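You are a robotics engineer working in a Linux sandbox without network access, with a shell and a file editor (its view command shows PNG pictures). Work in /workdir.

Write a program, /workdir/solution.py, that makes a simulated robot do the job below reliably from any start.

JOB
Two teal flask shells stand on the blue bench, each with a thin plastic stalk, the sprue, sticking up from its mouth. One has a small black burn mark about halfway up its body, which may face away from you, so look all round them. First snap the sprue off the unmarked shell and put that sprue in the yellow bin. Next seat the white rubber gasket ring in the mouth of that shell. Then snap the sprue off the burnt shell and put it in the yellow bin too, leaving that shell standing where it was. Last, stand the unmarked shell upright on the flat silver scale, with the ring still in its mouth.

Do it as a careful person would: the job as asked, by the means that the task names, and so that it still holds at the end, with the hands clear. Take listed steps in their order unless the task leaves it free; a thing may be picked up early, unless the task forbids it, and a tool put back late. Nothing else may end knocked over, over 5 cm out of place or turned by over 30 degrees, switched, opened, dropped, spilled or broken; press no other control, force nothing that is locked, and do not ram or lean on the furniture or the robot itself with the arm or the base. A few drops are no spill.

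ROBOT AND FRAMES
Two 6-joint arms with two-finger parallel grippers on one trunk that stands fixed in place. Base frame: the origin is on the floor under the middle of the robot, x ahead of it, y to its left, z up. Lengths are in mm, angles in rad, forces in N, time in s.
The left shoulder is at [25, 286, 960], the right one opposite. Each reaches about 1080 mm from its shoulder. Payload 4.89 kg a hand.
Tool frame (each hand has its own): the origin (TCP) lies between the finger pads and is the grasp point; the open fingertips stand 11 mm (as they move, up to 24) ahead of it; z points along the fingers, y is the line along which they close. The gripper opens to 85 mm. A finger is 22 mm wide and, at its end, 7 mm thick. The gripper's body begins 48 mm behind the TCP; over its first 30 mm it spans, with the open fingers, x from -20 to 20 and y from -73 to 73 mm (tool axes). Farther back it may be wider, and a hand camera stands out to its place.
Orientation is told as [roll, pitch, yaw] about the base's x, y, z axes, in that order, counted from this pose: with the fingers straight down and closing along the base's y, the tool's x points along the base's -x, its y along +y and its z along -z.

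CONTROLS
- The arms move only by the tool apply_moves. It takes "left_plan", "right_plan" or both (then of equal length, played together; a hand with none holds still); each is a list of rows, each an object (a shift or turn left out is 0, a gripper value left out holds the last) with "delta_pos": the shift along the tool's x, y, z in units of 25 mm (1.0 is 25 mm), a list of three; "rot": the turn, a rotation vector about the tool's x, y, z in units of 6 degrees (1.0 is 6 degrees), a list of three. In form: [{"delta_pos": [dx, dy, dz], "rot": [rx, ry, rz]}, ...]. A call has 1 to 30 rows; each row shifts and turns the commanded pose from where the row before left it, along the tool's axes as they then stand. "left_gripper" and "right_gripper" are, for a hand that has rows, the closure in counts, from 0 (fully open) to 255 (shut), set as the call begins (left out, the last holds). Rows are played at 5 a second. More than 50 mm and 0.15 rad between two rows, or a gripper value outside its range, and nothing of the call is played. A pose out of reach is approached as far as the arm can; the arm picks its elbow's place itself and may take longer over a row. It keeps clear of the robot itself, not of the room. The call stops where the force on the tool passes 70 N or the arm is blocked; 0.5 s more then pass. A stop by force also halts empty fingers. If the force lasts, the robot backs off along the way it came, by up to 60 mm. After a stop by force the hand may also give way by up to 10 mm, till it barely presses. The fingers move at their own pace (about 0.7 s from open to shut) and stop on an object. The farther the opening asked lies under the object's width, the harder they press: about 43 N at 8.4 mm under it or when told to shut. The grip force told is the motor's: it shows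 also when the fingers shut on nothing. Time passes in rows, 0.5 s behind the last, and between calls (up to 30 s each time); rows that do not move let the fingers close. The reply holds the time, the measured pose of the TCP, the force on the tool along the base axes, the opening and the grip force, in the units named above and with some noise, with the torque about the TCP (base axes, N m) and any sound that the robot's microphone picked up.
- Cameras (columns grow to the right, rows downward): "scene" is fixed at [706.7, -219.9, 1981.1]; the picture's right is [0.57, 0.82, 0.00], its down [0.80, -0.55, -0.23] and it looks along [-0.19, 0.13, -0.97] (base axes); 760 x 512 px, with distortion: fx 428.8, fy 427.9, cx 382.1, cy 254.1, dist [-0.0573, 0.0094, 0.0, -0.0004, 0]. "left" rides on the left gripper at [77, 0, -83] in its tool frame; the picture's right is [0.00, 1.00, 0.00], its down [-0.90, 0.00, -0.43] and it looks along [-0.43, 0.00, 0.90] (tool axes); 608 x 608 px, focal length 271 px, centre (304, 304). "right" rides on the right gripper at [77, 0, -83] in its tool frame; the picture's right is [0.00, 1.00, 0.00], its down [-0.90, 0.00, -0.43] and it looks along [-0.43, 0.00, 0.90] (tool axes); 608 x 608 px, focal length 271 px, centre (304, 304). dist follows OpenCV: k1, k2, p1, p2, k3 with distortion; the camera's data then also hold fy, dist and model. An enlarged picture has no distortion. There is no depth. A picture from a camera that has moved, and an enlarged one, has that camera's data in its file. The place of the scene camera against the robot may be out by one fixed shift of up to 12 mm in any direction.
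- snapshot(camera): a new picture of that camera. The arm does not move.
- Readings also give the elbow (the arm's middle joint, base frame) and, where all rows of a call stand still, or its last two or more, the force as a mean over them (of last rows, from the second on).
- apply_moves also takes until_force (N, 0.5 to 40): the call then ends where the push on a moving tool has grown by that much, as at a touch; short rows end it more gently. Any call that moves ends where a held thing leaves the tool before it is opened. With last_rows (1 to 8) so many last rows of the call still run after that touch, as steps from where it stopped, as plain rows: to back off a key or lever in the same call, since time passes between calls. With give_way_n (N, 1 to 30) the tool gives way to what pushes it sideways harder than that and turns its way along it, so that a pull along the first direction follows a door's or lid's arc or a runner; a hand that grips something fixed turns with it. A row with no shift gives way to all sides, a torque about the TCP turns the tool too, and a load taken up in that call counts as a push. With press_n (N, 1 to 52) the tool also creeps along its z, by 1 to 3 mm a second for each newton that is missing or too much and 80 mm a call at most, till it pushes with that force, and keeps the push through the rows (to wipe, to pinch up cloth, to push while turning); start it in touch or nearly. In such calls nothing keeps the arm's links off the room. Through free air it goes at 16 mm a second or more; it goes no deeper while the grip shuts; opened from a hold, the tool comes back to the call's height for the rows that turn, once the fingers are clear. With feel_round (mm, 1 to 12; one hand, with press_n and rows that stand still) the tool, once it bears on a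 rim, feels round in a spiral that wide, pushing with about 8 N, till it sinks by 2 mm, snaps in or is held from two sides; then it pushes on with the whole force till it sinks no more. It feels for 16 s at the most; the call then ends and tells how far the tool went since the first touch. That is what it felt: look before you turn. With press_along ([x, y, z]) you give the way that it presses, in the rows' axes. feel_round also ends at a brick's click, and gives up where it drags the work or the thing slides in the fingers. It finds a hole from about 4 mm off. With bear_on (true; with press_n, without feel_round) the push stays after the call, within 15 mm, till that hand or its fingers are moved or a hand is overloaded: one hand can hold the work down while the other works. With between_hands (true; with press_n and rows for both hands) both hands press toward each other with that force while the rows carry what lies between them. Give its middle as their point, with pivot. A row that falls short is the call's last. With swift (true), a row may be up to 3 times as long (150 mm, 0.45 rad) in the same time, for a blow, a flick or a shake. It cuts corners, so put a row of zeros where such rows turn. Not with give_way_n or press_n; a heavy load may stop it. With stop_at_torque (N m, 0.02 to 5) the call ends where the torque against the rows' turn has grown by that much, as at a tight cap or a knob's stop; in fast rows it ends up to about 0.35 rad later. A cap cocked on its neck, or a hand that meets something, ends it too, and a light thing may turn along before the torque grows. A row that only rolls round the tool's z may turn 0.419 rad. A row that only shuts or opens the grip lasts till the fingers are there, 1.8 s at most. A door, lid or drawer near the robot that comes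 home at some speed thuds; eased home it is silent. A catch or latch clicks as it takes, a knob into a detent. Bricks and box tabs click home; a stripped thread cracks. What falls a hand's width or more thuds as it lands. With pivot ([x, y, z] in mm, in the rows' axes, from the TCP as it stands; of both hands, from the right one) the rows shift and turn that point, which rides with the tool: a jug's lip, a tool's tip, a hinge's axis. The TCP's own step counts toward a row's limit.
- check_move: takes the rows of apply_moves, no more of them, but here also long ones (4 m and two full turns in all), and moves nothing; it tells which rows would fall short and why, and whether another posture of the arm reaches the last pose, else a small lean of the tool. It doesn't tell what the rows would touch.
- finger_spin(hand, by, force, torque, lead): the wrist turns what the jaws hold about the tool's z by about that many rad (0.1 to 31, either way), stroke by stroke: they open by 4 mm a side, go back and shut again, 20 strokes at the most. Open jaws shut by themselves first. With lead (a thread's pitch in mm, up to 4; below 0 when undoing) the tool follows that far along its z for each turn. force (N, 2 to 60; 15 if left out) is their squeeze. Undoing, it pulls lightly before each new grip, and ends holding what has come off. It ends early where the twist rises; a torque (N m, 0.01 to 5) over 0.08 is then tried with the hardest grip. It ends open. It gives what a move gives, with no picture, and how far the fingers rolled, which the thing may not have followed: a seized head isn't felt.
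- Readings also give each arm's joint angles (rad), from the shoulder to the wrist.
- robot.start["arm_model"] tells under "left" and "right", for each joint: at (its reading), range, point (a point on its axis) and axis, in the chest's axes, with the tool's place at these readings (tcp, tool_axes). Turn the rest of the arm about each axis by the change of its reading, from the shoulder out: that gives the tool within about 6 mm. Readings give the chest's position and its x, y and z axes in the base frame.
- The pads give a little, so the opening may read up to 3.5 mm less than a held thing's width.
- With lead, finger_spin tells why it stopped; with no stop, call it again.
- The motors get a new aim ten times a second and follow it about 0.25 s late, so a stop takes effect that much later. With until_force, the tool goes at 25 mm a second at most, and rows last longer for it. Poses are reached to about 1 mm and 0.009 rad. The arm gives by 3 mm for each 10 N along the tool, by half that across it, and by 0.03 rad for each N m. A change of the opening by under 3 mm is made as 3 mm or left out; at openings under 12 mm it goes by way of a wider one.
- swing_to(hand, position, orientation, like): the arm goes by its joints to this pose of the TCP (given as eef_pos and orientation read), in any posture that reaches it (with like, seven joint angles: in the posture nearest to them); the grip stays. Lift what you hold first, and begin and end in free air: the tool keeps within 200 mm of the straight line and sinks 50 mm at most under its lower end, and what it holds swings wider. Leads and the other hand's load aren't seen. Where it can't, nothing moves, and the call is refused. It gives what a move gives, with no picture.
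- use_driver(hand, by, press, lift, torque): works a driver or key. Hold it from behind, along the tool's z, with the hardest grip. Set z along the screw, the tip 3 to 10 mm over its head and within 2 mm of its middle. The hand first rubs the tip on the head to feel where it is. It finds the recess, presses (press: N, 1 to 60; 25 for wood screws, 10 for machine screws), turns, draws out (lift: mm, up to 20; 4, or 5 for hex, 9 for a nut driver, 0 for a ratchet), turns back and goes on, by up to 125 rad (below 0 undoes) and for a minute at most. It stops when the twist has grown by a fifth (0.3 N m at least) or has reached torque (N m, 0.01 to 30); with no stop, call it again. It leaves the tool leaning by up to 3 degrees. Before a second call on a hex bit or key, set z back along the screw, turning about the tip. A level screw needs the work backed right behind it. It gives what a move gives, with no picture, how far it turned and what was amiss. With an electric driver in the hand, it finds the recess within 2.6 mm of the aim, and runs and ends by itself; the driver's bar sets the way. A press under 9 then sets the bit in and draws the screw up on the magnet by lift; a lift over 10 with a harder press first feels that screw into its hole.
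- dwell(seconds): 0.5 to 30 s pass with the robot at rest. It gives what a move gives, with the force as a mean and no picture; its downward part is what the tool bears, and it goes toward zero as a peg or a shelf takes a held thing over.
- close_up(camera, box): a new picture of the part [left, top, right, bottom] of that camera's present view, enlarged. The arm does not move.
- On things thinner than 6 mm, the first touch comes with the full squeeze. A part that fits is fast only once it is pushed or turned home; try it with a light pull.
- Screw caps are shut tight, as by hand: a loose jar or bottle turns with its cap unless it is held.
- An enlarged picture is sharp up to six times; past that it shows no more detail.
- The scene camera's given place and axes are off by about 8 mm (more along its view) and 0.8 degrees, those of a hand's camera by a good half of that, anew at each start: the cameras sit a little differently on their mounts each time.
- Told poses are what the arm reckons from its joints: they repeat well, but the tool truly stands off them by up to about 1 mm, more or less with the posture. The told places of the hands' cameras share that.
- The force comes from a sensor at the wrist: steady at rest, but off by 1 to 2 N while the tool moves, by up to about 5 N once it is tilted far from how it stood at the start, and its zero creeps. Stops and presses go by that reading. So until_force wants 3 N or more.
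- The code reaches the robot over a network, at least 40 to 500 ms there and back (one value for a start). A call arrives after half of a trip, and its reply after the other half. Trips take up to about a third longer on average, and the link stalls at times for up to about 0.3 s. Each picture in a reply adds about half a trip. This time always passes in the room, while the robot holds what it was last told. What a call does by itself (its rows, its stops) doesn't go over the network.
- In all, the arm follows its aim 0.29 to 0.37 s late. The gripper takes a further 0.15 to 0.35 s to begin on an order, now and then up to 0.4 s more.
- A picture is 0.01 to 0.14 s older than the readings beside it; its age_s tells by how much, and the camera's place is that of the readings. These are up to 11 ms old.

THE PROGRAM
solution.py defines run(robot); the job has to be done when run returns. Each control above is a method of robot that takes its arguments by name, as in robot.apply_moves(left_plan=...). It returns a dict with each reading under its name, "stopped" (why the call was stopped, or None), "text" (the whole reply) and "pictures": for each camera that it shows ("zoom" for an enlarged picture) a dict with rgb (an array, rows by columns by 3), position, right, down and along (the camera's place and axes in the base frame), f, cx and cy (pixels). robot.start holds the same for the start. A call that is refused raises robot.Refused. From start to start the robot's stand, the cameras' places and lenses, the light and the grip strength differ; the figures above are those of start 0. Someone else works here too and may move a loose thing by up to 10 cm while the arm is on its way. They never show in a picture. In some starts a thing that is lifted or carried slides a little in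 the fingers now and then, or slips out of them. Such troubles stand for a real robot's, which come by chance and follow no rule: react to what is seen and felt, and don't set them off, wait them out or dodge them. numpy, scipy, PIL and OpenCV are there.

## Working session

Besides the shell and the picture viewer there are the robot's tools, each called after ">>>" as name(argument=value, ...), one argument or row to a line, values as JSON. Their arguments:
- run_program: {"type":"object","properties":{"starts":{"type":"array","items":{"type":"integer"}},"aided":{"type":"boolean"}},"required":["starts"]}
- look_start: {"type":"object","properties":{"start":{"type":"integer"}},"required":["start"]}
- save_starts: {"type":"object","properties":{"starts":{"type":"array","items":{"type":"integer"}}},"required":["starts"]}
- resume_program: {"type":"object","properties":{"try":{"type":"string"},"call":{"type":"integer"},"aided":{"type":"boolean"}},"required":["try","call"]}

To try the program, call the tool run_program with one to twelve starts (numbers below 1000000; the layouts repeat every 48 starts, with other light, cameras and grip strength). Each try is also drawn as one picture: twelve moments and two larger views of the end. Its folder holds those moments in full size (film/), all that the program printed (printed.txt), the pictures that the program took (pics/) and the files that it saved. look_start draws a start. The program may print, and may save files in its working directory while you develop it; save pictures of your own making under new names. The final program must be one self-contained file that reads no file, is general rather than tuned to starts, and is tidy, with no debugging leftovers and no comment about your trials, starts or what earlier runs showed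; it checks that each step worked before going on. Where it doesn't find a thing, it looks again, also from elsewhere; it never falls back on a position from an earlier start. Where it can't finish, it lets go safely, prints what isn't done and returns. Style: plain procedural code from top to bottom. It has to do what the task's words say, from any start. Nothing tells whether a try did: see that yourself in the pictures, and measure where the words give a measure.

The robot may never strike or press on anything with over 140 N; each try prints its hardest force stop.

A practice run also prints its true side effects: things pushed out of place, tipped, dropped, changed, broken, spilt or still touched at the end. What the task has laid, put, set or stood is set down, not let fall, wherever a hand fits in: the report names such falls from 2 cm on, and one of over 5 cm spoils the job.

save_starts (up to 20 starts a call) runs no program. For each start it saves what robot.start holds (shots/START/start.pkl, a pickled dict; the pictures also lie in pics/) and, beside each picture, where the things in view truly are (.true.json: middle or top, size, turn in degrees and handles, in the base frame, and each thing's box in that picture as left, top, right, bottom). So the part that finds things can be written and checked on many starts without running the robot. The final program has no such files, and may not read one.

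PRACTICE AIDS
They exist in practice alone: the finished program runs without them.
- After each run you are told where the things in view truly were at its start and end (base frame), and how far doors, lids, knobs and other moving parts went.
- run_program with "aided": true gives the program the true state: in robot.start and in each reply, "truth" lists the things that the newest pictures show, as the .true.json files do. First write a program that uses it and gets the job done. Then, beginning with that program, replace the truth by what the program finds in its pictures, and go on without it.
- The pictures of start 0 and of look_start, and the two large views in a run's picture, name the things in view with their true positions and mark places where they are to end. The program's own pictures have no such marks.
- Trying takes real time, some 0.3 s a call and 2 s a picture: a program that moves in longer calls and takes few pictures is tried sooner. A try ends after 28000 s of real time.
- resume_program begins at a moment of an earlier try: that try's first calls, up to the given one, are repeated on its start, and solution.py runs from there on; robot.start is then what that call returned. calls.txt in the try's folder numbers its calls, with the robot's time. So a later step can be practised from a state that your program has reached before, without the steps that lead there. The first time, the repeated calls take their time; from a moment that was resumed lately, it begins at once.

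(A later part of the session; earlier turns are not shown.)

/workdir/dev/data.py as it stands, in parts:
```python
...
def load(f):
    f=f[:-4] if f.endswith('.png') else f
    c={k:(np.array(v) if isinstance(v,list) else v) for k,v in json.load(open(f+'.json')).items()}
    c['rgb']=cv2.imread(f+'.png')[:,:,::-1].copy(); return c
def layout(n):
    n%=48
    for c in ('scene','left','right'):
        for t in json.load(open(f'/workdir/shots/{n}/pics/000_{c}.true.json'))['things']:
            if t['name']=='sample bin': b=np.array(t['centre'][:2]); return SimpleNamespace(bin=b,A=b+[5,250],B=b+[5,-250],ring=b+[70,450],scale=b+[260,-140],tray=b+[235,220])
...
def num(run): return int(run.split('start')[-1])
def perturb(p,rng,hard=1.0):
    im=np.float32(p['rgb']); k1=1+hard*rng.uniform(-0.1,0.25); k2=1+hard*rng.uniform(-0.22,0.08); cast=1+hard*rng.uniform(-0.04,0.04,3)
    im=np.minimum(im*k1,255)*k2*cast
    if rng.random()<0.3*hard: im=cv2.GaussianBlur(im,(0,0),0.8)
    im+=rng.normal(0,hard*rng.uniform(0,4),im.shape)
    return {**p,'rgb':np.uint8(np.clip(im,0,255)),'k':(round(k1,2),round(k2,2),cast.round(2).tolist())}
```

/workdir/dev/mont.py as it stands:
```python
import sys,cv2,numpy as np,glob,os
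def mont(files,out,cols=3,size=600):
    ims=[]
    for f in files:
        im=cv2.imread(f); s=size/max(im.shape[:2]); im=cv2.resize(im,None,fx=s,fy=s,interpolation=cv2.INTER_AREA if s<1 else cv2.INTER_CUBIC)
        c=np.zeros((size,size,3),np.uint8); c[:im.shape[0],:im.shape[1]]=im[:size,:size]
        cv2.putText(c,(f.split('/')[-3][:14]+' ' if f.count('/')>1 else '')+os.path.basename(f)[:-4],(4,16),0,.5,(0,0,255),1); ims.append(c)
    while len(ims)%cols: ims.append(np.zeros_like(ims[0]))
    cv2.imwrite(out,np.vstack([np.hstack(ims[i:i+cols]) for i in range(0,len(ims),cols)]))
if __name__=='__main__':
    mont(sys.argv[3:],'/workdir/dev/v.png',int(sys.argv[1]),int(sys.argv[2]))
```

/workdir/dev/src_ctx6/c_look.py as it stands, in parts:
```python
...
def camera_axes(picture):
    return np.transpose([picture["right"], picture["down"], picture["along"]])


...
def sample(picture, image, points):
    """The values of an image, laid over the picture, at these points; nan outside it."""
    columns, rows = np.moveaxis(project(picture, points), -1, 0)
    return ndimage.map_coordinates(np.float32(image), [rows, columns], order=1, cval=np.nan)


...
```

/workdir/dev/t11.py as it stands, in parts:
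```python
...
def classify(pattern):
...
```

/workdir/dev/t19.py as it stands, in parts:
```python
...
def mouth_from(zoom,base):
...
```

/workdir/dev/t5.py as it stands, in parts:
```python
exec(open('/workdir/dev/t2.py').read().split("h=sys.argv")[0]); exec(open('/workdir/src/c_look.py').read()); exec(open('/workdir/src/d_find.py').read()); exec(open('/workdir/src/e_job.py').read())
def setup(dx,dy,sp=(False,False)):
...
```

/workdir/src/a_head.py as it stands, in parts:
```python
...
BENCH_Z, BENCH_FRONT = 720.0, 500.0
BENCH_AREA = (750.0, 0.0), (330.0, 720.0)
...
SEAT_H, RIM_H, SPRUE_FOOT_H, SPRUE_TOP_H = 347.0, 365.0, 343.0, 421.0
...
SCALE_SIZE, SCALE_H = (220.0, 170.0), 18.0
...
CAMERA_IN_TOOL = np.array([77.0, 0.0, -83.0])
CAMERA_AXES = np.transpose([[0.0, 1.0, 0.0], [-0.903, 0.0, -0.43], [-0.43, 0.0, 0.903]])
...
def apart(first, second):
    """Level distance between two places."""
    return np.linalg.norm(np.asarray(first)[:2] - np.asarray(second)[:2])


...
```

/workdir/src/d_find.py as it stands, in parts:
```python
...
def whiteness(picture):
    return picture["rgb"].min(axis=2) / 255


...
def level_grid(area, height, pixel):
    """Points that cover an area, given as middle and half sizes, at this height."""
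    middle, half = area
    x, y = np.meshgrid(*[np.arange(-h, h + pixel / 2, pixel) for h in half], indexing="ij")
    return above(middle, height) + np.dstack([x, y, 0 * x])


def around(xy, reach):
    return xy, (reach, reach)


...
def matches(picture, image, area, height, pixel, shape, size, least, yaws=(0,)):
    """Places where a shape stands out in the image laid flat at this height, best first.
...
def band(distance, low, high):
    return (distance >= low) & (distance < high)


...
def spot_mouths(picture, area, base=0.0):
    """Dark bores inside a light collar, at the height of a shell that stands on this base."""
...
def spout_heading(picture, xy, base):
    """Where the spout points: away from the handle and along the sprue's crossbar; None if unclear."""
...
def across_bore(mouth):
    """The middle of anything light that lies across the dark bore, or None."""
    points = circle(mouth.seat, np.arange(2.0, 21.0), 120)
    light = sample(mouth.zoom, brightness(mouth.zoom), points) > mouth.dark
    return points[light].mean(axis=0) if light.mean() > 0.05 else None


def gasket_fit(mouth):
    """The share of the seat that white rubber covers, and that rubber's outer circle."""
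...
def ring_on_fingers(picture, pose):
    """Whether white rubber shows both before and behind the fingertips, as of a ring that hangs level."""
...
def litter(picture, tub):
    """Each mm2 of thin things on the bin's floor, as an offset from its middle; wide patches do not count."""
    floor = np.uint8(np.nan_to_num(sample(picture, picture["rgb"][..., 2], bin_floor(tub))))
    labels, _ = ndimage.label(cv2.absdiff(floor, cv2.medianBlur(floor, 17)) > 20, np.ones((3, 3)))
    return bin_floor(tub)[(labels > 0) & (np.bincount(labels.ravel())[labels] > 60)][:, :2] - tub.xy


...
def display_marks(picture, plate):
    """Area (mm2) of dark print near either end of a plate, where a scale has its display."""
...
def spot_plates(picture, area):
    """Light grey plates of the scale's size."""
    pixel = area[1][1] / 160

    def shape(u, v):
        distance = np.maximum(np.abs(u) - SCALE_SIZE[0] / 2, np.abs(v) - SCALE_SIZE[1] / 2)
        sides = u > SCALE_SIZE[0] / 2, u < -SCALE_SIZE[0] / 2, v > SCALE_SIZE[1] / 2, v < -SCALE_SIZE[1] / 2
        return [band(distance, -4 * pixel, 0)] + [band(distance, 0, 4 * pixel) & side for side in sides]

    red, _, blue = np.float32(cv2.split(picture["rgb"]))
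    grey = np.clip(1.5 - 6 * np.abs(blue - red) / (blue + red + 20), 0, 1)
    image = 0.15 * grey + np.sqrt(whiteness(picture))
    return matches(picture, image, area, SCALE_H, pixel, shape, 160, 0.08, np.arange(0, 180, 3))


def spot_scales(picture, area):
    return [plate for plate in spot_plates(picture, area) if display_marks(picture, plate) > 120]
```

View /workdir/dev/v.png

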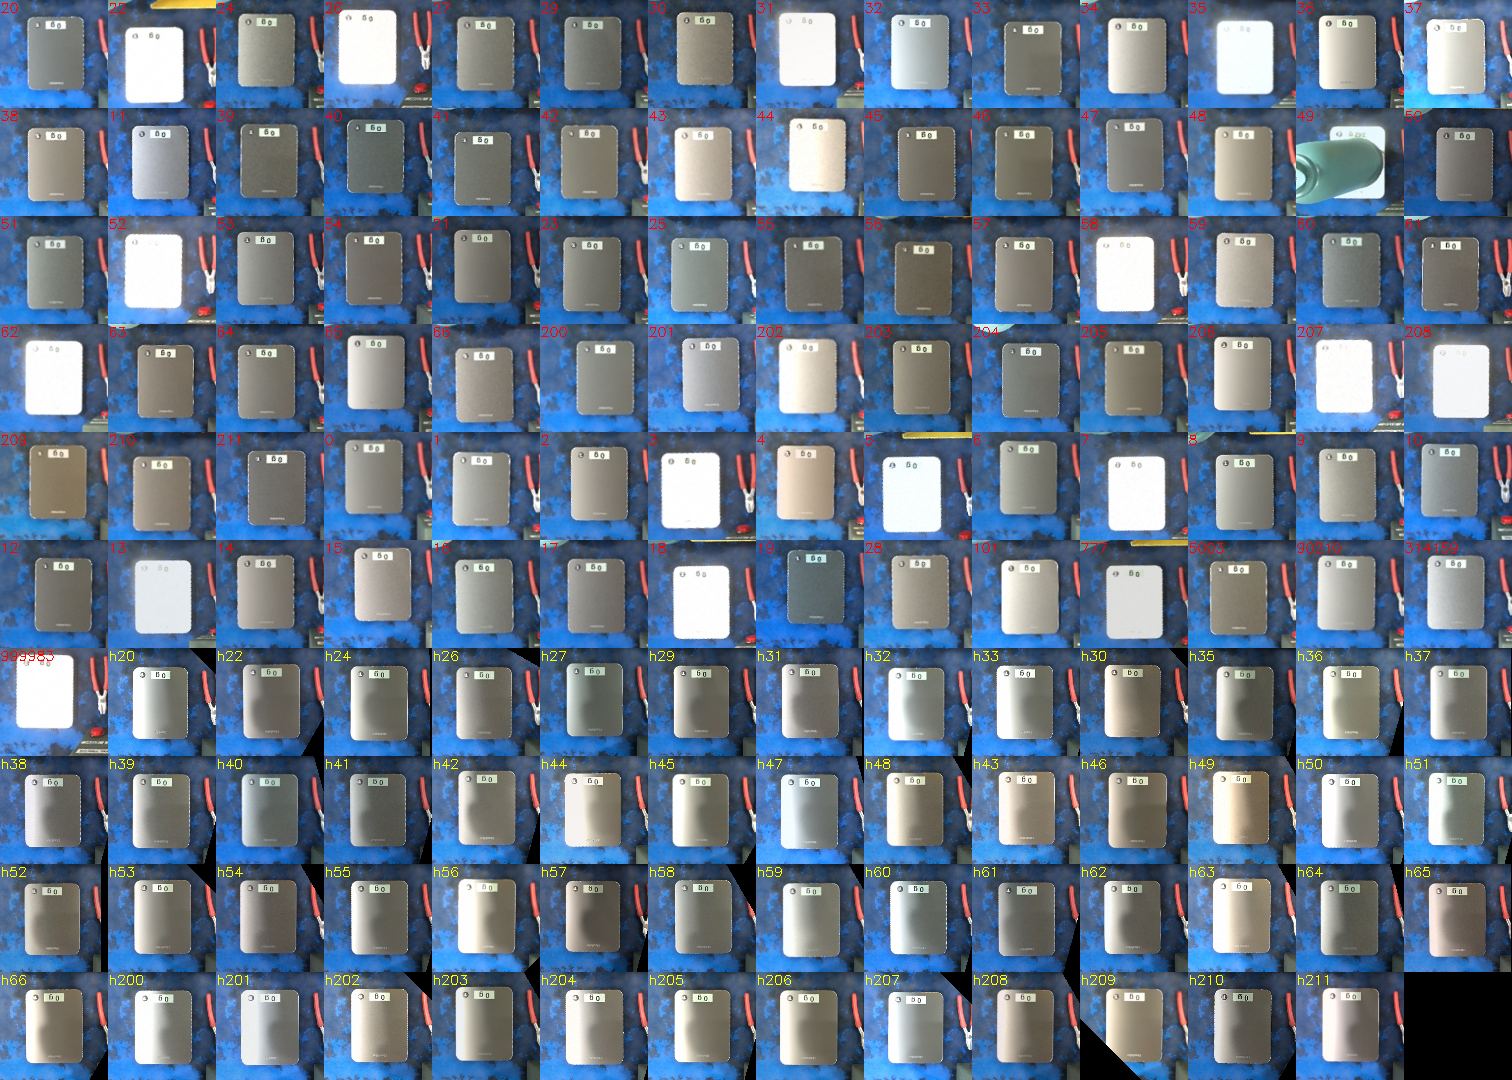

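```bash
cd /workdir; cat > dev/t25.py <<'EOF'
exec(open('/workdir/dev/data.py').read())
from multiprocessing import Pool
cv2.setNumThreads(1)
S,H=pickle.load(open('/workdir/dev/res_scale3.pkl','rb')); del S[49]
def img(p,v):
    red,green,blue=np.float32(cv2.split(p['rgb']))
    if v==0: return 0.15*np.clip(1.5 - 6 * np.abs(blue - red) / (blue + red + 20), 0, 1)+np.sqrt(whiteness(p))
    w=(red-blue)/(red+blue+20)
    if v==1: return np.clip(w,-0.3,0.1)+0.5*np.sqrt(whiteness(p))
    if v==2: return np.clip(w,-0.4,0.15)
    if v==3: return np.clip(w,-0.4,0.15)+0.3*np.sqrt(whiteness(p))
def plates(picture,area,v):
    pixel = area[1][1] / 160
    def shape(u, v):
        distance = np.maximum(np.abs(u) - SCALE_SIZE[0] / 2, np.abs(v) - SCALE_SIZE[1] / 2)
        sides = u > SCALE_SIZE[0] / 2, u < -SCALE_SIZE[0] / 2, v > SCALE_SIZE[1] / 2, v < -SCALE_SIZE[1] / 2
        return [band(distance, -4 * pixel, 0)] + [band(distance, 0, 4 * pixel) & side for side in sides]
    return matches(picture, img(picture,v), area, SCALE_H, pixel, shape, 160, 0.03, np.arange(0, 180, 6))
def cast(p,k):
    return {**p,'rgb':np.uint8(np.clip(p['rgb']*np.array([1+k,1,1-k]),0,255))}
def one(a):
    n,f,k=a; p=cast(load(f),k); out=[]
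    for v in range(4):
        r=plates(p,BENCH_AREA,v); i=next((i for i,x in enumerate(r) if apart(x.xy,layout(n).scale)<60),9)
        out+=[i,r[i].score if i<9 else 0]
    return [n,k]+out
if __name__=='__main__':
    t=time.time()
    with Pool(2) as P: a=np.array(P.map(one,[(n,f,k) for n,f in S.items() for k in (0,0.08,-0.08)]))
    for k in (0,0.08,-0.08):
        b=a[a[:,1]==k]
        for v in range(4): print(k,v,np.bincount(b[:,2+2*v].astype(int),minlength=10).tolist(),np.percentile(b[:,3+2*v],[0,5,50]))
    print(time.time()-t)
EOF
python3 dev/t25.py
```

```text
0 0 [83, 0, 0, 0, 0, 0, 0, 0, 0, 1] [0.   0.23 0.34]
0 1 [84, 0, 0, 0, 0, 0, 0, 0, 0, 0] [0.22 0.25 0.33]
0 2 [74, 7, 3, 0, 0, 0, 0, 0, 0, 0] [0.09 0.11 0.23]
0 3 [84, 0, 0, 0, 0, 0, 0, 0, 0, 0] [0.17 0.2  0.29]
0.08 0 [66, 9, 4, 0, 1, 0, 0, 0, 0, 4] [0.   0.11 0.26]
0.08 1 [84, 0, 0, 0, 0, 0, 0, 0, 0, 0] [0.16 0.21 0.3 ]
0.08 2 [76, 3, 1, 3, 0, 0, 0, 0, 0, 1] [0.   0.1  0.23]
0.08 3 [82, 2, 0, 0, 0, 0, 0, 0, 0, 0] [0.13 0.17 0.29]
-0.08 0 [84, 0, 0, 0, 0, 0, 0, 0, 0, 0] [0.21 0.28 0.36]
-0.08 1 [84, 0, 0, 0, 0, 0, 0, 0, 0, 0] [0.2  0.26 0.31]
-0.08 2 [74, 10, 0, 0, 0, 0, 0, 0, 0, 0] [0.1  0.12 0.22]
-0.08 3 [84, 0, 0, 0, 0, 0, 0, 0, 0, 0] [0.18 0.21 0.29]
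214.45808863639832
```

```bash
cd /workdir; python3 - <<'EOF'
p='src/d_find.py'; s=open(p).read()
old=s[s.index('    red, _, blue = np.float32(cv2.split(picture["rgb"]))\n    grey'):s.index('    return matches(picture, image, area, SCALE_H')]
s=s.replace(old,'''    red, _, blue = np.float32(cv2.split(picture["rgb"]))
    image = np.clip((red - blue) / (red + blue + 20), -0.3, 0.1) + np.sqrt(whiteness(picture)) / 2
''')
s=s.replace('"""Light grey plates of the scale\'s size."""','"""Plates of the scale\'s size that are less blue, or lighter, than the bench on all four sides."""')
open(p,'w').write(s)
EOF
cat > dev/t26.py <<'EOF'
exec(open('/workdir/dev/data.py').read())
from multiprocessing import Pool
cv2.setNumThreads(1)
S,H=pickle.load(open('/workdir/dev/res_scale3.pkl','rb'))
def cast(p,k): return {**p,'rgb':np.uint8(np.clip(p['rgb']*np.array([1+k,1,1-k]),0,255))}
def one(a):
    n,f,k=a; p=load(f); p=perturb(p,np.random.default_rng(n)) if k==1 else cast(p,k)
    r=spot_plates(p,around(p['position'][:2],0.55*555+30)); L=layout(n)
    m=[display_marks(p,x) for x in r]
    i=next((i for i,x in enumerate(r) if apart(x.xy,L.scale)<60),9)
    return [n,k,i,r[i].score if i<9 else 0,apart(r[i].xy,L.scale) if i<9 else 99,m[i] if i<9 else 0,max([x for j,x in enumerate(m) if j!=i]+[0])]
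if __name__=='__main__':
    with Pool(2) as P: a=np.array(P.map(one,[(n,f,k) for (n,_),f in H.items() for k in (0,0.08,-0.08,1)]))
    for k in (0,0.08,-0.08,1):
        b=a[a[:,1]==k]; print(k,np.bincount(b[:,2].astype(int),minlength=10).tolist(),'score',np.percentile(b[:,3],[0,5,50]),'err',np.percentile(b[:,4],[50,95,100]),'marks',np.percentile(b[:,5],[0,5,50]),'others',np.percentile(b[:,6],[50,95,100]))
    print(a[(a[:,2]>0)|(a[:,6]>100)|(a[:,5]<150)])
EOF
python3 dev/t26.py
```

```text
0 [53, 0, 0, 0, 0, 0, 0, 0, 0, 1] score [0.   0.22 0.3 ] err [ 4.94 10.77 99.  ] marks [  0.   231.08 351.5 ] others [0. 0. 0.]
0.08 [53, 0, 0, 0, 0, 0, 0, 0, 0, 1] score [0.   0.19 0.28] err [ 5.1   9.99 99.  ] marks [  0.   244.53 351.75] others [0. 0. 0.]
-0.08 [53, 0, 0, 0, 0, 0, 0, 0, 0, 1] score [0.   0.21 0.29] err [ 5.1  10.83 99.  ] marks [  0.   237.81 355.5 ] others [0. 0. 0.]
1 [53, 0, 0, 0, 0, 0, 0, 0, 0, 1] score [0.   0.23 0.29] err [ 4.94 10.77 99.  ] marks [  0.   127.86 326.12] others [0. 0. 0.]
[[ 56.     1.     0.     0.24   6.81  72.     0.  ]
 [ 57.     1.     0.     0.19  11.08 109.5    0.  ]
 [ 63.     1.     0.     0.27   6.8  137.75   0.  ]
 [209.     0.     9.     0.    99.     0.     0.  ]
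 [209.     0.08   9.     0.    99.     0.     0.  ]
 [209.    -0.08   9.     0.    99.     0.     0.  ]
 [209.     1.     9.     0.    99.     0.     0.  ]]
```

```bash
cd /workdir; cat > dev/t27.py <<'EOF'
exec(open('/workdir/dev/data.py').read())
from multiprocessing import Pool
cv2.setNumThreads(1)
def one(f):
    n=num(f.split('/pics')[0]); p=load(f); L=layout(n)
    if abs(p['position'][2]-1275)>10 and abs(p['position'][2]-1140)>10 and abs(p['position'][2]-1250)>10: return []
    r=spot_plates(p,around(p['position'][:2],0.55*555+30))
    return [(display_marks(p,x),x.score,apart(x.xy,L.tray+[30,10]),f[14:]) for x in r if apart(x.xy,L.scale)>60]
if __name__=='__main__':
    fs=[f for d in sorted(glob.glob('/workdir/runs/062_*'))[2:10] for f in glob.glob(d+'/pics/*t.png') if '/000' not in f]
    with Pool(2) as P: a=sum(P.map(one,fs),[])
    a.sort(reverse=True); print(len(fs),len(a))
    for x in a[:14]: print('%.0f %.2f %.0f %s'%x)
EOF
timeout 550 python3 dev/t27.py
```

```text
220 23
184 0.09 476 062_start204/pics/107_left.png
138 0.08 653 062_start205/pics/028_right.png
130 0.08 157 062_start202/pics/034_right.png
109 0.09 31 062_start205/pics/226_right.png
88 0.09 268 062_start204/pics/141_left.png
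84 0.08 665 062_start203/pics/028_right.png
80 0.08 52 062_start206/pics/223_right.png
40 0.08 255 062_start208/pics/168_left.png
22 0.08 26 062_start202/pics/225_right.png
16 0.08 300 062_start209/pics/219_right.png
12 0.11 259 062_start208/pics/004_left.png
1 0.09 266 062_start204/pics/102_left.png
0 0.10 36 062_start207/pics/218_right.png
0 0.09 269 062_start208/pics/124_left.png
```

```bash
cd /workdir; sed -i 's/shape, 160, 0.08, np.arange(0, 180, 3))/shape, 160, 0.13, np.arange(0, 180, 3))/; s/display_marks(picture, plate) > 120/display_marks(picture, plate) > 60/' src/d_find.py; tail -20 src/d_find.py; for f in t8 t9 t10 t11 t12 t13 t14 t15 t16; do echo "== $f: $(grep -o -E 'spot_[a-z]+|burn_area|ring_on_fingers|litter|gasket_fit|spout_heading|edge_circle' dev/$f.py | sort -u | tr '\n' ' ')"; done; cat dev/t13.py; cat dev/t14.py
```

```text
        areas.append((plain < 0.72 * ndimage.grey_closing(plain, size=24)).sum() / 4)
    return max(areas)


def spot_plates(picture, area):
    """Plates of the scale's size that are less blue, or lighter, than the bench on all four sides."""
    pixel = area[1][1] / 160

    def shape(u, v):
        distance = np.maximum(np.abs(u) - SCALE_SIZE[0] / 2, np.abs(v) - SCALE_SIZE[1] / 2)
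        sides = u > SCALE_SIZE[0] / 2, u < -SCALE_SIZE[0] / 2, v > SCALE_SIZE[1] / 2, v < -SCALE_SIZE[1] / 2
        return [band(distance, -4 * pixel, 0)] + [band(distance, 0, 4 * pixel) & side for side in sides]

    red, _, blue = np.float32(cv2.split(picture["rgb"]))
    image = np.clip((red - blue) / (red + blue + 20), -0.3, 0.1) + np.sqrt(whiteness(picture)) / 2
    return matches(picture, image, area, SCALE_H, pixel, shape, 160, 0.13, np.arange(0, 180, 3))


def spot_scales(picture, area):
    return [plate for plate in spot_plates(picture, area) if display_marks(picture, plate) > 60]
== t8: spot_mouths spout_heading 
== t9: spot_mouths 
== t10: spot_mouths 
== t11: burn_area edge_circle gasket_fit litter spot_bins spot_mouths spot_plates spot_rings 
== t12: 
== t13: edge_circle spot_mouths 
== t14: ring_on_fingers 
== t15: 
== t16: litter spot_bins 
import sys; sys.argv=['x']
exec(open('/workdir/dev/t11.py').read().split("if __name__")[0])
def one(a):
    i,(f,xy0,base)=a; p0=load(f); out=[]
    m=spot_mouths(p0,around(xy0,70),base)
    xy1=m[0].xy if m else xy0
    for s in range(3):
        p=perturb(p0,np.random.default_rng(i*10+s)) if s else p0
        seat=above(xy1,base+SEAT_H); B=brightness(p)
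        floor=np.nanpercentile(sample(p,B,circle(seat,np.arange(2.0,21.0),60)),30)
        xy,_,_=edge_circle(p,np.minimum(B,floor+0.25),seat,16,38)
        xy,r,_=edge_circle(p,B,above(xy,base+SEAT_H),21,30); seat=above(xy,base+SEAT_H)
        across=np.mean(sample(p,B,circle(seat,np.arange(2.0,21.0),120))>floor+0.25)
        red,green,_=np.float32(cv2.split(p['rgb'])); P=(red+1)/(green+1)
        ring=sample(p,P,circle(seat,r+2.5,90)); funnel=sample(p,P,circle(seat,r*np.array([1.33,1.4]),90))
        out.append((*(xy-xy1),r,floor,across,*np.nanpercentile(ring,[10,50,85]),*np.nanpercentile(funnel,[25,50]),bool(m)))
    return f,np.array(out)
items=classify(['02[5-9]*','030*','036*','050*'])['mouth']
with Pool(2) as P: r=P.map(one,list(enumerate(items)))
pickle.dump(r,open('dev/res13.pkl','wb'))
exec(open('/workdir/dev/data.py').read())
res=[]; keep=[]
for j in sorted(sum([glob.glob(f'runs/{p}/pics/*_left.json') for p in ('02[5-9]*','03*','04*','050*')],[])):
    c=json.load(open(j)); R=camera_axes(c)@CAMERA_AXES.T; tcp=np.array(c['position'])-R@CAMERA_IN_TOOL; h=tcp[2]-BENCH_Z
    if R[2,2]>-0.995 or min(abs(h-58),abs(h-SEAT_H-60))>4: continue
    p0=load(j[:-5]); out=[]
    for s in range(3):
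        p=perturb(p0,np.random.default_rng(len(res)*10+s)) if s else p0
        row=[ring_on_fingers(p,(tcp,R))]
        for side in (1,-1):
            strip=tcp+np.array([[(side*x,y,19.0) for y in range(-8,9,2)] for x in range(22,33)])@R.T
            W=np.median(sample(p,whiteness(p),strip),axis=1); P=np.median(sample(p,paleness(p),strip),axis=1)
            k=(np.minimum(P-0.87,W-0.35)).argmax(); row+=[P[k],W[k]]
        out.append(row)
    res.append((j[5:-5],h,np.array(out,float)))
a=np.array([x[2] for x in res]); yes=a[:,0,0]>0
print(len(a),yes.sum(),'flips',(a[:,1:,0]!=a[:,:1,0]).sum())
print('held',np.percentile(a[yes][:,0,1:],[0,5,50],axis=0),'pert',np.percentile(a[yes][:,1:,1:].reshape(-1,4),[0,5,50],axis=0))
for f,h,x in res:
    if not x[0,0]: print(f,round(h),x[0])
```

```bash
cd /workdir; cat dev/t11.py; cat > dev/t28.py <<'EOF'
exec(open('/workdir/dev/data.py').read())
S,H=pickle.load(open('/workdir/dev/res_scale3.pkl','rb'))
for name,D in (('scene',S),('hand',{k[0]:v for k,v in H.items()})):
    o=[]
    for n,f in D.items():
        p=load(f); g=level_grid(around(layout(n).scale+[20,0],30),SCALE_H,3.0)
        r,gr,b=[np.nanmedian(sample(p,p['rgb'][...,c],g)) for c in range(3)]
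        if max(r,gr,b)<215 and n!=49: o.append((n,(r-b)/(r+b),2*gr/(r+b)-1))
    o=np.array(o); print(name,len(o),'warm',np.round(np.sort(o[:,1]),2).tolist(),'\n green',np.round(np.percentile(o[:,2],[0,5,50,95,100]),3).tolist())
EOF
python3 dev/t28.py
```

```text
exec(open('/workdir/dev/data.py').read()); exec(open('/workdir/src/e_job.py').read())
import warnings,collections; warnings.simplefilter('ignore')
from multiprocessing import Pool
def classify(pattern):
    items=collections.defaultdict(list)
    for run in sorted(sum([glob.glob('runs/'+p) for p in pattern],[])):
        L=layout(num(run))
        for j in sorted(glob.glob(run+'/pics/*.json')):
            if 'true' in j or 'scene' in j or '/000_' in j: continue
            c=json.load(open(j)); pos=np.array(c['position']); h=pos[2]-BENCH_Z; z='zoom' in j; f=j[:-5]
            if abs(h-HIGH_EYE)<25:
                if apart(pos,L.bin)<40: items['litter' if z else 'bin'].append((f,L.bin))
                for xy in (L.A,L.B):
                    if z and apart(pos,xy)<25: items['mouth'].append((f,xy,0))
                if z and apart(pos,L.scale)<25: items['mouth'].append((f,L.scale,SCALE_H))
                if not z and apart(pos,L.ring)<60: items['ring'].append((f,L.ring))
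            if abs(h-SIDE_EYE)<8 and z:
                for nm,xy in (('A',L.A),('B',L.B)):
                    d=np.array(c['along']); t=above(xy,180)-pos
                    if min(abs(apart(pos,xy)-r) for r in (280,230,180))<8 and abs((angle_of(pos[:2]-xy))%90-45)<3: items['burn'].append((f,xy,nm))
            if abs(h-SCALE_EYE)<10 and apart(pos,L.scale)<70 and not z: items['scale'].append((f,L.scale))
            if h<260 and apart(pos,L.ring)<130: items['ringzoom' if z else 'ringnear'].append((f,L.ring))
    return items
def t_bin(p,xy):
    r=spot_bins(p,around(xy,335)); return (apart(r[0].xy,xy),r[0].misfit) if r else (99,99)
def t_litter(p,xy): return (litter_area(p,SimpleNamespace(xy=xy,yaw=90)),)
def t_ring(p,xy):
    r=spot_rings(p,around(xy,335)); return (apart(r[0].xy,xy),r[0].score,r[1].score if len(r)>1 else 0) if r else (99,0,0)
def t_ringnear(p,xy):
    r=spot_rings(p,around(xy,55)); return (apart(r[0].xy,xy),r[0].score) if r else (99,0)
def t_ringzoom(p,xy):
    r=spot_rings(p,around(xy,55))
    if not r: return (99,99,99)
    c,rad,_=edge_circle(p,-whiteness(p),above(r[0].xy,RING_H-2),28.5,36); return (*(c-xy),rad)
def t_scale(p,xy):
    r=spot_plates(p,around(xy,335))
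    r=[x for x in r if apart(x.xy,xy)<30]
    return (apart(r[0].xy,xy),r[0].score,display_marks(p,r[0])) if r else (99,0,0)
def t_burn(p,xy,nm): return (burn_area(p,new_shell(xy)),)
def t_mouth(p,xy,base):
    xy0=xy; f=spot_mouths(p,around(xy,20),base)
    if f: xy=f[0].xy
    xy, _, _ = edge_circle(p, np.minimum(brightness(p), 0.3), above(xy, base + SEAT_H), 16, 38)
    xy, radius, _ = edge_circle(p, brightness(p), above(xy, base + SEAT_H), 21, 30)
    m=SimpleNamespace(xy=xy, radius=radius, zoom=p, seat=above(xy, base + SEAT_H)); g=gasket_fit(m)
    return (*(xy-xy0),radius,across_bore(m) is not None,g.cover,g.radius,g.misfit,apart(g.xy,xy),is_seated(m))
def one(a):
    kind,i,it=a; p=load(it[0]); fn=globals()['t_'+kind]; out=[fn(p,*it[1:])]; ks=[]
    for s in range(2):
        q=perturb(p,np.random.default_rng(i*10+s)); out.append(fn(q,*it[1:])); ks.append(q['k'][:2])
    return it,np.array(out,float),ks
if __name__=='__main__':
    items=classify(sys.argv[1].split(',')); print({k:len(v) for k,v in items.items()})
    for kind in sys.argv[2:]:
        with Pool(2) as P: r=P.map(one,[(kind,i,it) for i,it in enumerate(items[kind])])
        pickle.dump(r,open(f'dev/res_{kind}.pkl','wb'))
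        a=np.array([x[1] for x in r]); print(kind)
        for nm,b in (('plain',a[:,0]),('pert',a[:,1:].reshape(-1,a.shape[2]))): print('  ',nm,np.percentile(b,[0,2,50,98,100],axis=0).T.round(2).tolist())
scene 65 warm [-0.09, -0.03, -0.03, -0.02, -0.02, -0.01, -0.01, -0.01, -0.01, -0.0, 0.01, 0.01, 0.02, 0.02, 0.02, 0.02, 0.02, 0.03, 0.03, 0.03, 0.03, 0.03, 0.03, 0.03, 0.03, 0.04, 0.04, 0.04, 0.04, 0.04, 0.04, 0.04, 0.05, 0.05, 0.05, 0.05, 0.05, 0.05, 0.05, 0.05, 0.05, 0.06, 0.06, 0.06, 0.06, 0.06, 0.06, 0.06, 0.07, 0.07, 0.07, 0.07, 0.07, 0.07, 0.08, 0.08, 0.08, 0.08, 0.09, 0.09, 0.09, 0.1, 0.11, 0.11, 0.16] 
 green [-0.004, 0.006, 0.025, 0.046, 0.059]
hand 53 warm [-0.03, -0.02, -0.01, -0.01, -0.0, 0.0, 0.01, 0.02, 0.02, 0.02, 0.02, 0.02, 0.03, 0.03, 0.03, 0.04, 0.04, 0.05, 0.05, 0.05, 0.05, 0.05, 0.05, 0.05, 0.05, 0.05, 0.06, 0.06, 0.06, 0.06, 0.06, 0.07, 0.07, 0.07, 0.07, 0.07, 0.07, 0.07, 0.08, 0.08, 0.08, 0.08, 0.09, 0.09, 0.09, 0.1, 0.1, 0.1, 0.1, 0.1, 0.1, 0.1, 0.11] 
 green [-0.014, 0.015, 0.032, 0.06, 0.072]
```

```bash
cd /workdir; cat > dev/t29.py <<'EOF'
import sys; sys.argv=['x']
exec(open('/workdir/dev/t11.py').read().split("if __name__")[0])
cv2.setNumThreads(1)
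exec('def mouth_from'+open('/workdir/dev/t19.py').read().split('def mouth_from')[1].split("if __name__")[0])
CASTS=[(0,0),(0.08,0),(-0.08,0),(0,0.05),(0,-0.05)]
def cast(p,k): return {**p,'rgb':np.uint8(np.clip(p['rgb']*np.array([1+k[0],1+k[1],1-k[0]]),0,255))}
def t_mouth(p,xy,base):
    m=mouth_from(p,base); g=gasket_fit(m)
    return (m.radius,across_bore(m) is not None,g.cover,g.radius,g.misfit,g.bulge,apart(g.xy,m.xy))
def t_top(p,xy,base):
    f=spot_mouths(p,around(xy,140),base)
    if not f: return (99,0,999)
    s=spout_heading(p,f[0].xy,base)
    return (apart(f[0].xy,xy),f[0].score,999 if s is None else s)
def t_fingers(p,pose): return (ring_on_fingers(p,pose),)
def t_litter(p,xy): return (len(litter(p,SimpleNamespace(xy=xy,yaw=90))),)
def one(a):
    kind,it=a; p=load(it[0]); fn=globals()['t_'+kind]
    return it[0],np.array([fn(cast(p,k),*it[1:]) for k in CASTS],float)
items=classify(['062*','054*'])
for run in glob.glob('runs/062*')+glob.glob('runs/054*'):
    L=layout(num(run))
    for j in sorted(glob.glob(run+'/pics/*t.json')):
        if 'true' in j or '/000' in j: continue
        c=json.load(open(j)); R=camera_axes(c)@CAMERA_AXES.T; pos=np.array(c['position']); tcp=pos-R@CAMERA_IN_TOOL; h=tcp[2]-BENCH_Z
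        if 'left' in j and R[2,2]<-0.995 and min(abs(h-58),abs(h-SEAT_H-60))<4: items['fingers'].append((j[:-5],(tcp,R)))
        for xy,b in ((L.A,0),(L.B,0),(L.scale,18)):
            if abs(pos[2]-720-555-b)<6 and apart(pos,xy)<25: items['top'].append((j[:-5],xy,b))
print({k:len(v) for k,v in items.items()})
res={}
for kind in ('fingers','bin','litter','ring','ringnear','ringzoom','burn','top','mouth'):
    with Pool(2) as P: r=P.map(one,[(kind,it) for it in items[kind]])
    res[kind]=r; pickle.dump(res,open('dev/res_cast.pkl','wb'))
    a=np.array([x[1] for x in r]); print(kind,flush=True)
    for i,k in enumerate(CASTS):
        b=a[:,i]-(a[:,0] if i else 0); print('  ',k,np.percentile(b,[0,3,50,97,100],axis=0).T.round(2).tolist(),flush=True)
EOF
python3 dev/t29.py
```

```text
{'mouth': 246, 'burn': 192, 'bin': 96, 'litter': 96, 'ring': 25, 'ringnear': 50, 'ringzoom': 25, 'scale': 23, 'top': 247, 'fingers': 50}
fingers
   (0, 0) [[0.0, 0.47, 1.0, 1.0, 1.0]]
   (0.08, 0) [[0.0, 0.0, 0.0, 0.0, 0.0]]
   (-0.08, 0) [[-1.0, -0.53, 0.0, 0.0, 0.0]]
   (0, 0.05) [[-1.0, -0.53, 0.0, 0.0, 0.0]]
   (0, -0.05) [[0.0, 0.0, 0.0, 0.0, 0.0]]
bin
   (0, 0) [[0.35, 1.04, 4.01, 10.47, 246.16], [0.5, 1.97, 5.0, 11.5, 26.06]]
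   (0.08, 0) [[-16.87, -1.81, 0.74, 188.34, 275.19], [-4.5, -2.58, 3.35, 37.13, 59.8]]
   (-0.08, 0) [[-242.01, -3.21, 0.0, 2.11, 3.81], [-24.06, -5.69, -1.5, 7.07, 9.0]]
   (0, 0.05) [[-241.44, -1.3, 0.0, 0.76, 238.72], [-11.0, -2.43, 0.0, 2.37, 4.5]]
   (0, -0.05) [[-226.79, -0.79, 0.0, 0.92, 1.34], [-4.5, -4.04, 0.0, 0.18, 15.89]]
litter
   (0, 0) [[0.0, 0.0, 1384.0, 2658.5, 2839.0]]
   (0.08, 0) [[-208.0, -137.25, -52.0, 0.0, 0.0]]
   (-0.08, 0) [[-277.0, -35.3, 44.5, 144.4, 218.0]]
   (0, 0.05) [[0.0, 0.0, 0.0, 0.0, 0.0]]
   (0, -0.05) [[0.0, 0.0, 0.0, 0.0, 0.0]]
ring
   (0, 0) [[1.41, 1.88, 4.03, 11.98, 12.54], [0.56, 0.57, 0.65, 0.72, 0.73], [0.0, 0.0, 0.0, 0.0, 0.0]]
   (0.08, 0) [[0.0, 0.0, 0.0, 0.0, 0.0], [-0.09, -0.08, -0.08, -0.02, 0.02], [0.0, 0.0, 0.0, 0.0, 0.0]]
   (-0.08, 0) [[0.0, 0.0, 0.0, 0.0, 0.0], [-0.06, -0.06, -0.05, -0.01, -0.0], [0.0, 0.0, 0.0, 0.0, 0.0]]
   (0, 0.05) [[0.0, 0.0, 0.0, 0.0, 0.0], [-0.0, -0.0, 0.0, 0.0, 0.0], [0.0, 0.0, 0.0, 0.0, 0.0]]
   (0, -0.05) [[0.0, 0.0, 0.0, 0.0, 0.0], [-0.04, -0.04, -0.03, -0.01, 0.0], [0.0, 0.0, 0.0, 0.0, 0.0]]
ringnear
   (0, 0) [[0.71, 1.26, 20.23, 99.0, 99.0], [0.0, 0.0, 0.34, 0.69, 0.71]]
   (0.08, 0) [[0.0, 0.0, 0.0, 0.0, 71.32], [-0.2, -0.08, -0.01, 0.0, 0.0]]
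   (-0.08, 0) [[0.0, 0.0, 0.0, 0.78, 71.32], [-0.2, -0.05, 0.0, 0.0, 0.01]]
   (0, 0.05) [[0.0, 0.0, 0.0, 0.0, 0.0], [-0.0, -0.0, 0.0, 0.0, 0.0]]
   (0, -0.05) [[0.0, 0.0, 0.0, 0.0, 71.32], [-0.2, -0.04, -0.0, 0.0, 0.0]]
ringzoom
   (0, 0) [[-9.67, -5.43, -0.27, 6.02, 7.23], [-4.71, -3.92, -0.52, 8.0, 10.5], [30.34, 30.66, 31.61, 33.49, 33.85]]
   (0.08, 0) [[-0.11, -0.09, 0.0, 0.02, 0.03], [-0.02, -0.02, 0.0, 0.01, 0.01], [-0.02, -0.01, -0.0, 0.06, 0.06]]
   (-0.08, 0) [[-0.05, -0.04, -0.0, 0.03, 0.03], [-0.0, -0.0, 0.01, 0.03, 0.03], [-0.02, -0.01, 0.0, 0.03, 0.03]]
   (0, 0.05) [[-0.0, -0.0, 0.0, 0.01, 0.01], [-0.0, -0.0, 0.0, 0.0, 0.0], [-0.01, -0.0, 0.0, 0.0, 0.0]]
   (0, -0.05) [[-0.03, -0.03, 0.0, 0.02, 0.03], [-0.0, -0.0, 0.0, 0.02, 0.03], [-0.02, -0.01, 0.0, 0.01, 0.02]]
burn
   (0, 0) [[0.0, 0.0, 0.0, 65.27, 68.0]]
   (0.08, 0) [[0.0, 0.0, 0.0, 0.0, 1.0]]
   (-0.08, 0) [[0.0, 0.0, 0.0, 0.0, 1.0]]
   (0, 0.05) [[0.0, 0.0, 0.0, 0.0, 1.0]]
   (0, -0.05) [[0.0, 0.0, 0.0, 0.0, 1.0]]
top
   (0, 0) [[0.0, 1.0, 4.24, 9.22, 30.68], [0.27, 0.34, 0.57, 0.77, 0.82], [72.5, 78.61, 89.5, 91.5, 999.0]]
   (0.08, 0) [[0.0, 0.0, 0.0, 96.76, 98.0], [-0.8, -0.72, 0.0, 0.0, 0.0], [-0.5, -0.5, 0.0, 910.0, 924.0]]
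   (-0.08, 0) [[0.0, 0.0, 0.0, 0.0, 0.0], [0.0, 0.0, 0.0, 0.0, 0.0], [-0.5, -0.5, 0.0, 0.5, 911.0]]
   (0, 0.05) [[-5.1, -0.41, 0.0, 0.3, 1.12], [-0.01, 0.0, 0.02, 0.02, 0.02], [-0.5, -0.5, 0.0, 0.5, 3.5]]
   (0, -0.05) [[0.0, 0.0, 0.0, 0.0, 1.31], [-0.02, -0.02, -0.01, 0.0, 0.01], [-0.5, -0.5, 0.0, 0.5, 911.0]]
mouth
   (0, 0) [[23.45, 24.07, 26.56, 28.3, 29.23], [0.0, 0.0, 0.0, 1.0, 1.0], [0.0, 0.0, 0.0, 1.0, 1.0], [26.61, 27.8, 29.91, 32.17, 32.9], [0.05, 0.12, 1.63, 3.35, 8.76], [0.05, 0.13, 0.53, 5.0, 9.11], [0.01, 0.05, 0.27, 2.16, 4.68]]
   (0.08, 0) [[-2.1, -0.0, 0.0, 0.01, 3.58], [0.0, 0.0, 0.0, 0.0, 0.0], [-0.37, 0.0, 0.0, 0.0, 0.04], [-2.25, -0.88, -0.0, 0.61, 2.54], [-1.42, -0.55, -0.0, 0.42, 1.25], [-7.13, -1.34, 0.0, 2.16, 3.79], [-2.18, -0.76, -0.0, 1.24, 3.2]]
   (-0.08, 0) [[0.0, 0.0, 0.0, 0.0, 0.0], [0.0, 0.0, 0.0, 0.0, 0.0], [-0.04, 0.0, 0.0, 0.0, 0.0], [-1.29, -0.33, -0.0, 0.46, 1.81], [-1.37, -0.54, -0.0, 0.33, 1.93], [-6.28, -1.48, 0.0, 1.74, 4.01], [-1.38, -0.58, 0.0, 0.8, 2.12]]
   (0, 0.05) [[-2.09, -0.01, -0.0, 0.01, 0.03], [0.0, 0.0, 0.0, 0.0, 0.0], [-0.01, 0.0, 0.0, 0.0, 0.0], [-2.28, -0.72, 0.01, 0.5, 2.59], [-1.3, -0.29, 0.01, 0.57, 2.36], [-2.99, -1.27, -0.0, 2.56, 4.91], [-2.18, -0.52, 0.0, 1.07, 2.48]]
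   (0, -0.05) [[-0.04, -0.01, 0.0, 0.01, 0.02], [0.0, 0.0, 0.0, 0.0, 0.0], [0.0, 0.0, 0.0, 0.0, 0.04], [-2.46, -0.82, -0.0, 0.34, 1.22], [-1.31, -0.44, -0.0, 0.33, 0.99], [-7.03, -0.8, 0.0, 1.92, 3.82], [-1.26, -0.28, 0.0, 1.17, 2.17]]
```

```bash
cd /workdir; cat > dev/t30.py <<'EOF'
exec(open('/workdir/dev/data.py').read())
res=pickle.load(open('dev/res_cast.pkl','rb'))
for f,a in res['bin']:
    if a[:,0].max()>25: print(f,a[:,0].round(),a[:,1].round())
for f,a in res['fingers']:
    if a.min()<1: print(f,a.ravel())
import collections
print(collections.Counter(f.split('/')[1] for f,a in res['top'] if a[:,0].max()>50))
print([(f,a[0]) for f,a in res['top'] if a[0,2]==999 or a[0,0]>15])
EOF
python3 dev/t30.py; for s in 201 203; do ls runs/062_start$s/pics/*.png | xargs -n1 basename | sed 's/.png//' | tr '\n' ' '; echo; done
```

```text
runs/054_start56/pics/173_left [246. 229.   4.   5.  19.] [12. 13.  6.  4. 27.]
runs/054_start61/pics/174_left [  4.   5.   5. 243.   4.] [4. 3. 0. 4. 4.]
runs/054_start63/pics/280_left [ 9. 25.  9.  9.  8.] [ 5. 42.  3.  5.  4.]
runs/062_start209/pics/056_left [  3. 278.   3.   3.   3.] [ 5. 28.  2.  5.  4.]
runs/062_start209/pics/099_left [  3. 192.   3.   3.   3.] [ 8. 49.  2.  8.  4.]
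runs/062_start209/pics/170_left [  4. 215.   6.   4.   4.] [ 6. 52.  1.  6.  4.]
runs/062_start209/pics/210_left [  4. 192.   3.   4.   3.] [ 5. 65.  1.  5.  5.]
runs/062_start204/pics/122_left [1. 1. 0. 0. 1.]
runs/062_start204/pics/130_left [1. 1. 0. 0. 1.]
runs/054_start60/pics/115_left [0. 0. 0. 0. 0.]
runs/054_start56/pics/120_left [0. 0. 0. 0. 0.]
Counter({'054_start66': 6, '062_start203': 5, '054_start56': 5, '054_start57': 5, '062_start209': 4, '062_start208': 3, '062_start206': 3, '054_start65': 3, '062_start202': 2, '054_start59': 2, '062_start205': 1})
[('runs/062_start203/pics/258_right', array([17.2 ,  0.35, 86.5 ])), ('runs/062_start203/pics/279_right', array([30.68,  0.36, 85.  ])), ('runs/054_start63/pics/188_left', array([  7.07,   0.51, 999.  ]))]
000_left 000_right 000_scene 005_left 006_zoom 011_left 012_zoom 017_zoom 020_zoom 022_zoom 025_zoom 029_right 030_zoom 036_right 037_zoom 042_zoom 045_zoom 047_zoom 050_zoom 053_scene 056_left 057_zoom 061_left 064_left 071_zoom 092_left 103_left 104_zoom 106_left 107_zoom 109_scene 111_left 113_left 114_zoom 126_left 129_left 130_zoom 137_left 148_left 149_zoom 182_left 183_zoom 186_left 187_zoom 193_left 195_left 198_zoom 217_left 227_left 228_zoom 230_scene 233_right 235_right 236_zoom 239_right 255_right 258_right 259_zoom 262_right 285_right 286_zoom 
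000_left 000_right 000_scene 004_left 005_zoom 010_left 011_zoom 016_zoom 019_zoom 021_zoom 024_zoom 028_right 029_zoom 035_right 036_zoom 041_zoom 044_zoom 046_zoom 049_zoom 052_scene 055_left 056_zoom 060_left 063_left 070_zoom 093_left 104_left 105_zoom 107_left 108_zoom 110_scene 112_left 114_left 115_zoom 127_left 131_left 132_zoom 137_left 148_left 149_zoom 180_left 181_zoom 184_left 185_zoom 189_left 192_left 196_zoom 214_left 224_left 225_zoom 227_scene 229_right 231_right 232_zoom 235_right 258_right 259_zoom 262_right 279_right 281_zoom 284_right 306_right 307_zoom 
```

```bash
cd /workdir; python3 dev/mont.py 4 400 runs/054_start56/pics/173_left.png runs/054_start60/pics/115_left.png runs/054_start56/pics/120_left.png runs/062_start201/pics/236_zoom.png runs/062_start201/pics/{255_right,259_zoom,286_zoom}.png runs/062_start203/pics/{258_right,259_zoom,279_right,281_zoom,307_zoom}.png; grep -n -E "spot_bins|find_bin|find\(left bin" runs/054_start56/log.txt | cut -c1-260
```

```text
25:  81.7 c43 spot_bins(pic ((750.00,0.00),(330.00,720.00))) -> ({xy=[658.0, 13.9] yaw=88.45 misfit=21.54},{xy=[904.8, -132.8] yaw=179.41 misfit=30.31})
26:  87.1 c45 spot_bins(pic ([658.0, 13.9],(335.25,335.25))) -> ({xy=[631.0, -2.6] yaw=90.00 misfit=3.50})
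27:  87.1 c45 find(left bin 555.00 None) -> {xy=[631.0, -2.6] yaw=90.00 misfit=3.50}
28:  87.1 c45 find_bin(left) -> None
38: 139.1 c71 spot_bins(pic ([631.0, -2.6],(260,260))) -> ({xy=[630.5, -0.1] yaw=90.00 misfit=2.00})
42: 153.0 c80 spot_bins(pic ([631.0, -2.6],(335.25,335.25))) -> ({xy=[631.0, 4.2] yaw=90.00 misfit=16.00})
43: 153.0 c80 find(left bin 555.00 [631.0, -2.6]) -> {xy=[631.0, 4.2] yaw=90.00 misfit=16.00}
44: 153.0 c80 find_bin(left) -> None
77: 264.9 c146 spot_bins(pic ([631.0, 4.2],(335.25,335.25))) -> ({xy=[629.7, 1.3] yaw=89.51 misfit=4.99},{xy=[412.0, 113.7] yaw=0.00 misfit=11.50})
78: 264.9 c146 find(left bin 555.00 [631.0, 4.2]) -> {xy=[629.7, 1.3] yaw=89.51 misfit=4.99}
79: 264.9 c146 find_bin(left) -> None
89: 318.5 c171 spot_bins(pic ([629.7, 1.3],(260,260))) -> ({xy=[629.2, 0.1] yaw=90.00 misfit=2.00})
93: 332.8 c180 spot_bins(pic ([629.7, 1.3],(335.25,335.25))) -> ({xy=[630.4, -1.7] yaw=90.00 misfit=5.00})
94: 332.8 c180 find(left bin 555.00 [629.7, 1.3]) -> {xy=[630.4, -1.7] yaw=90.00 misfit=5.00}
95: 332.8 c180 find_bin(left) -> None
```

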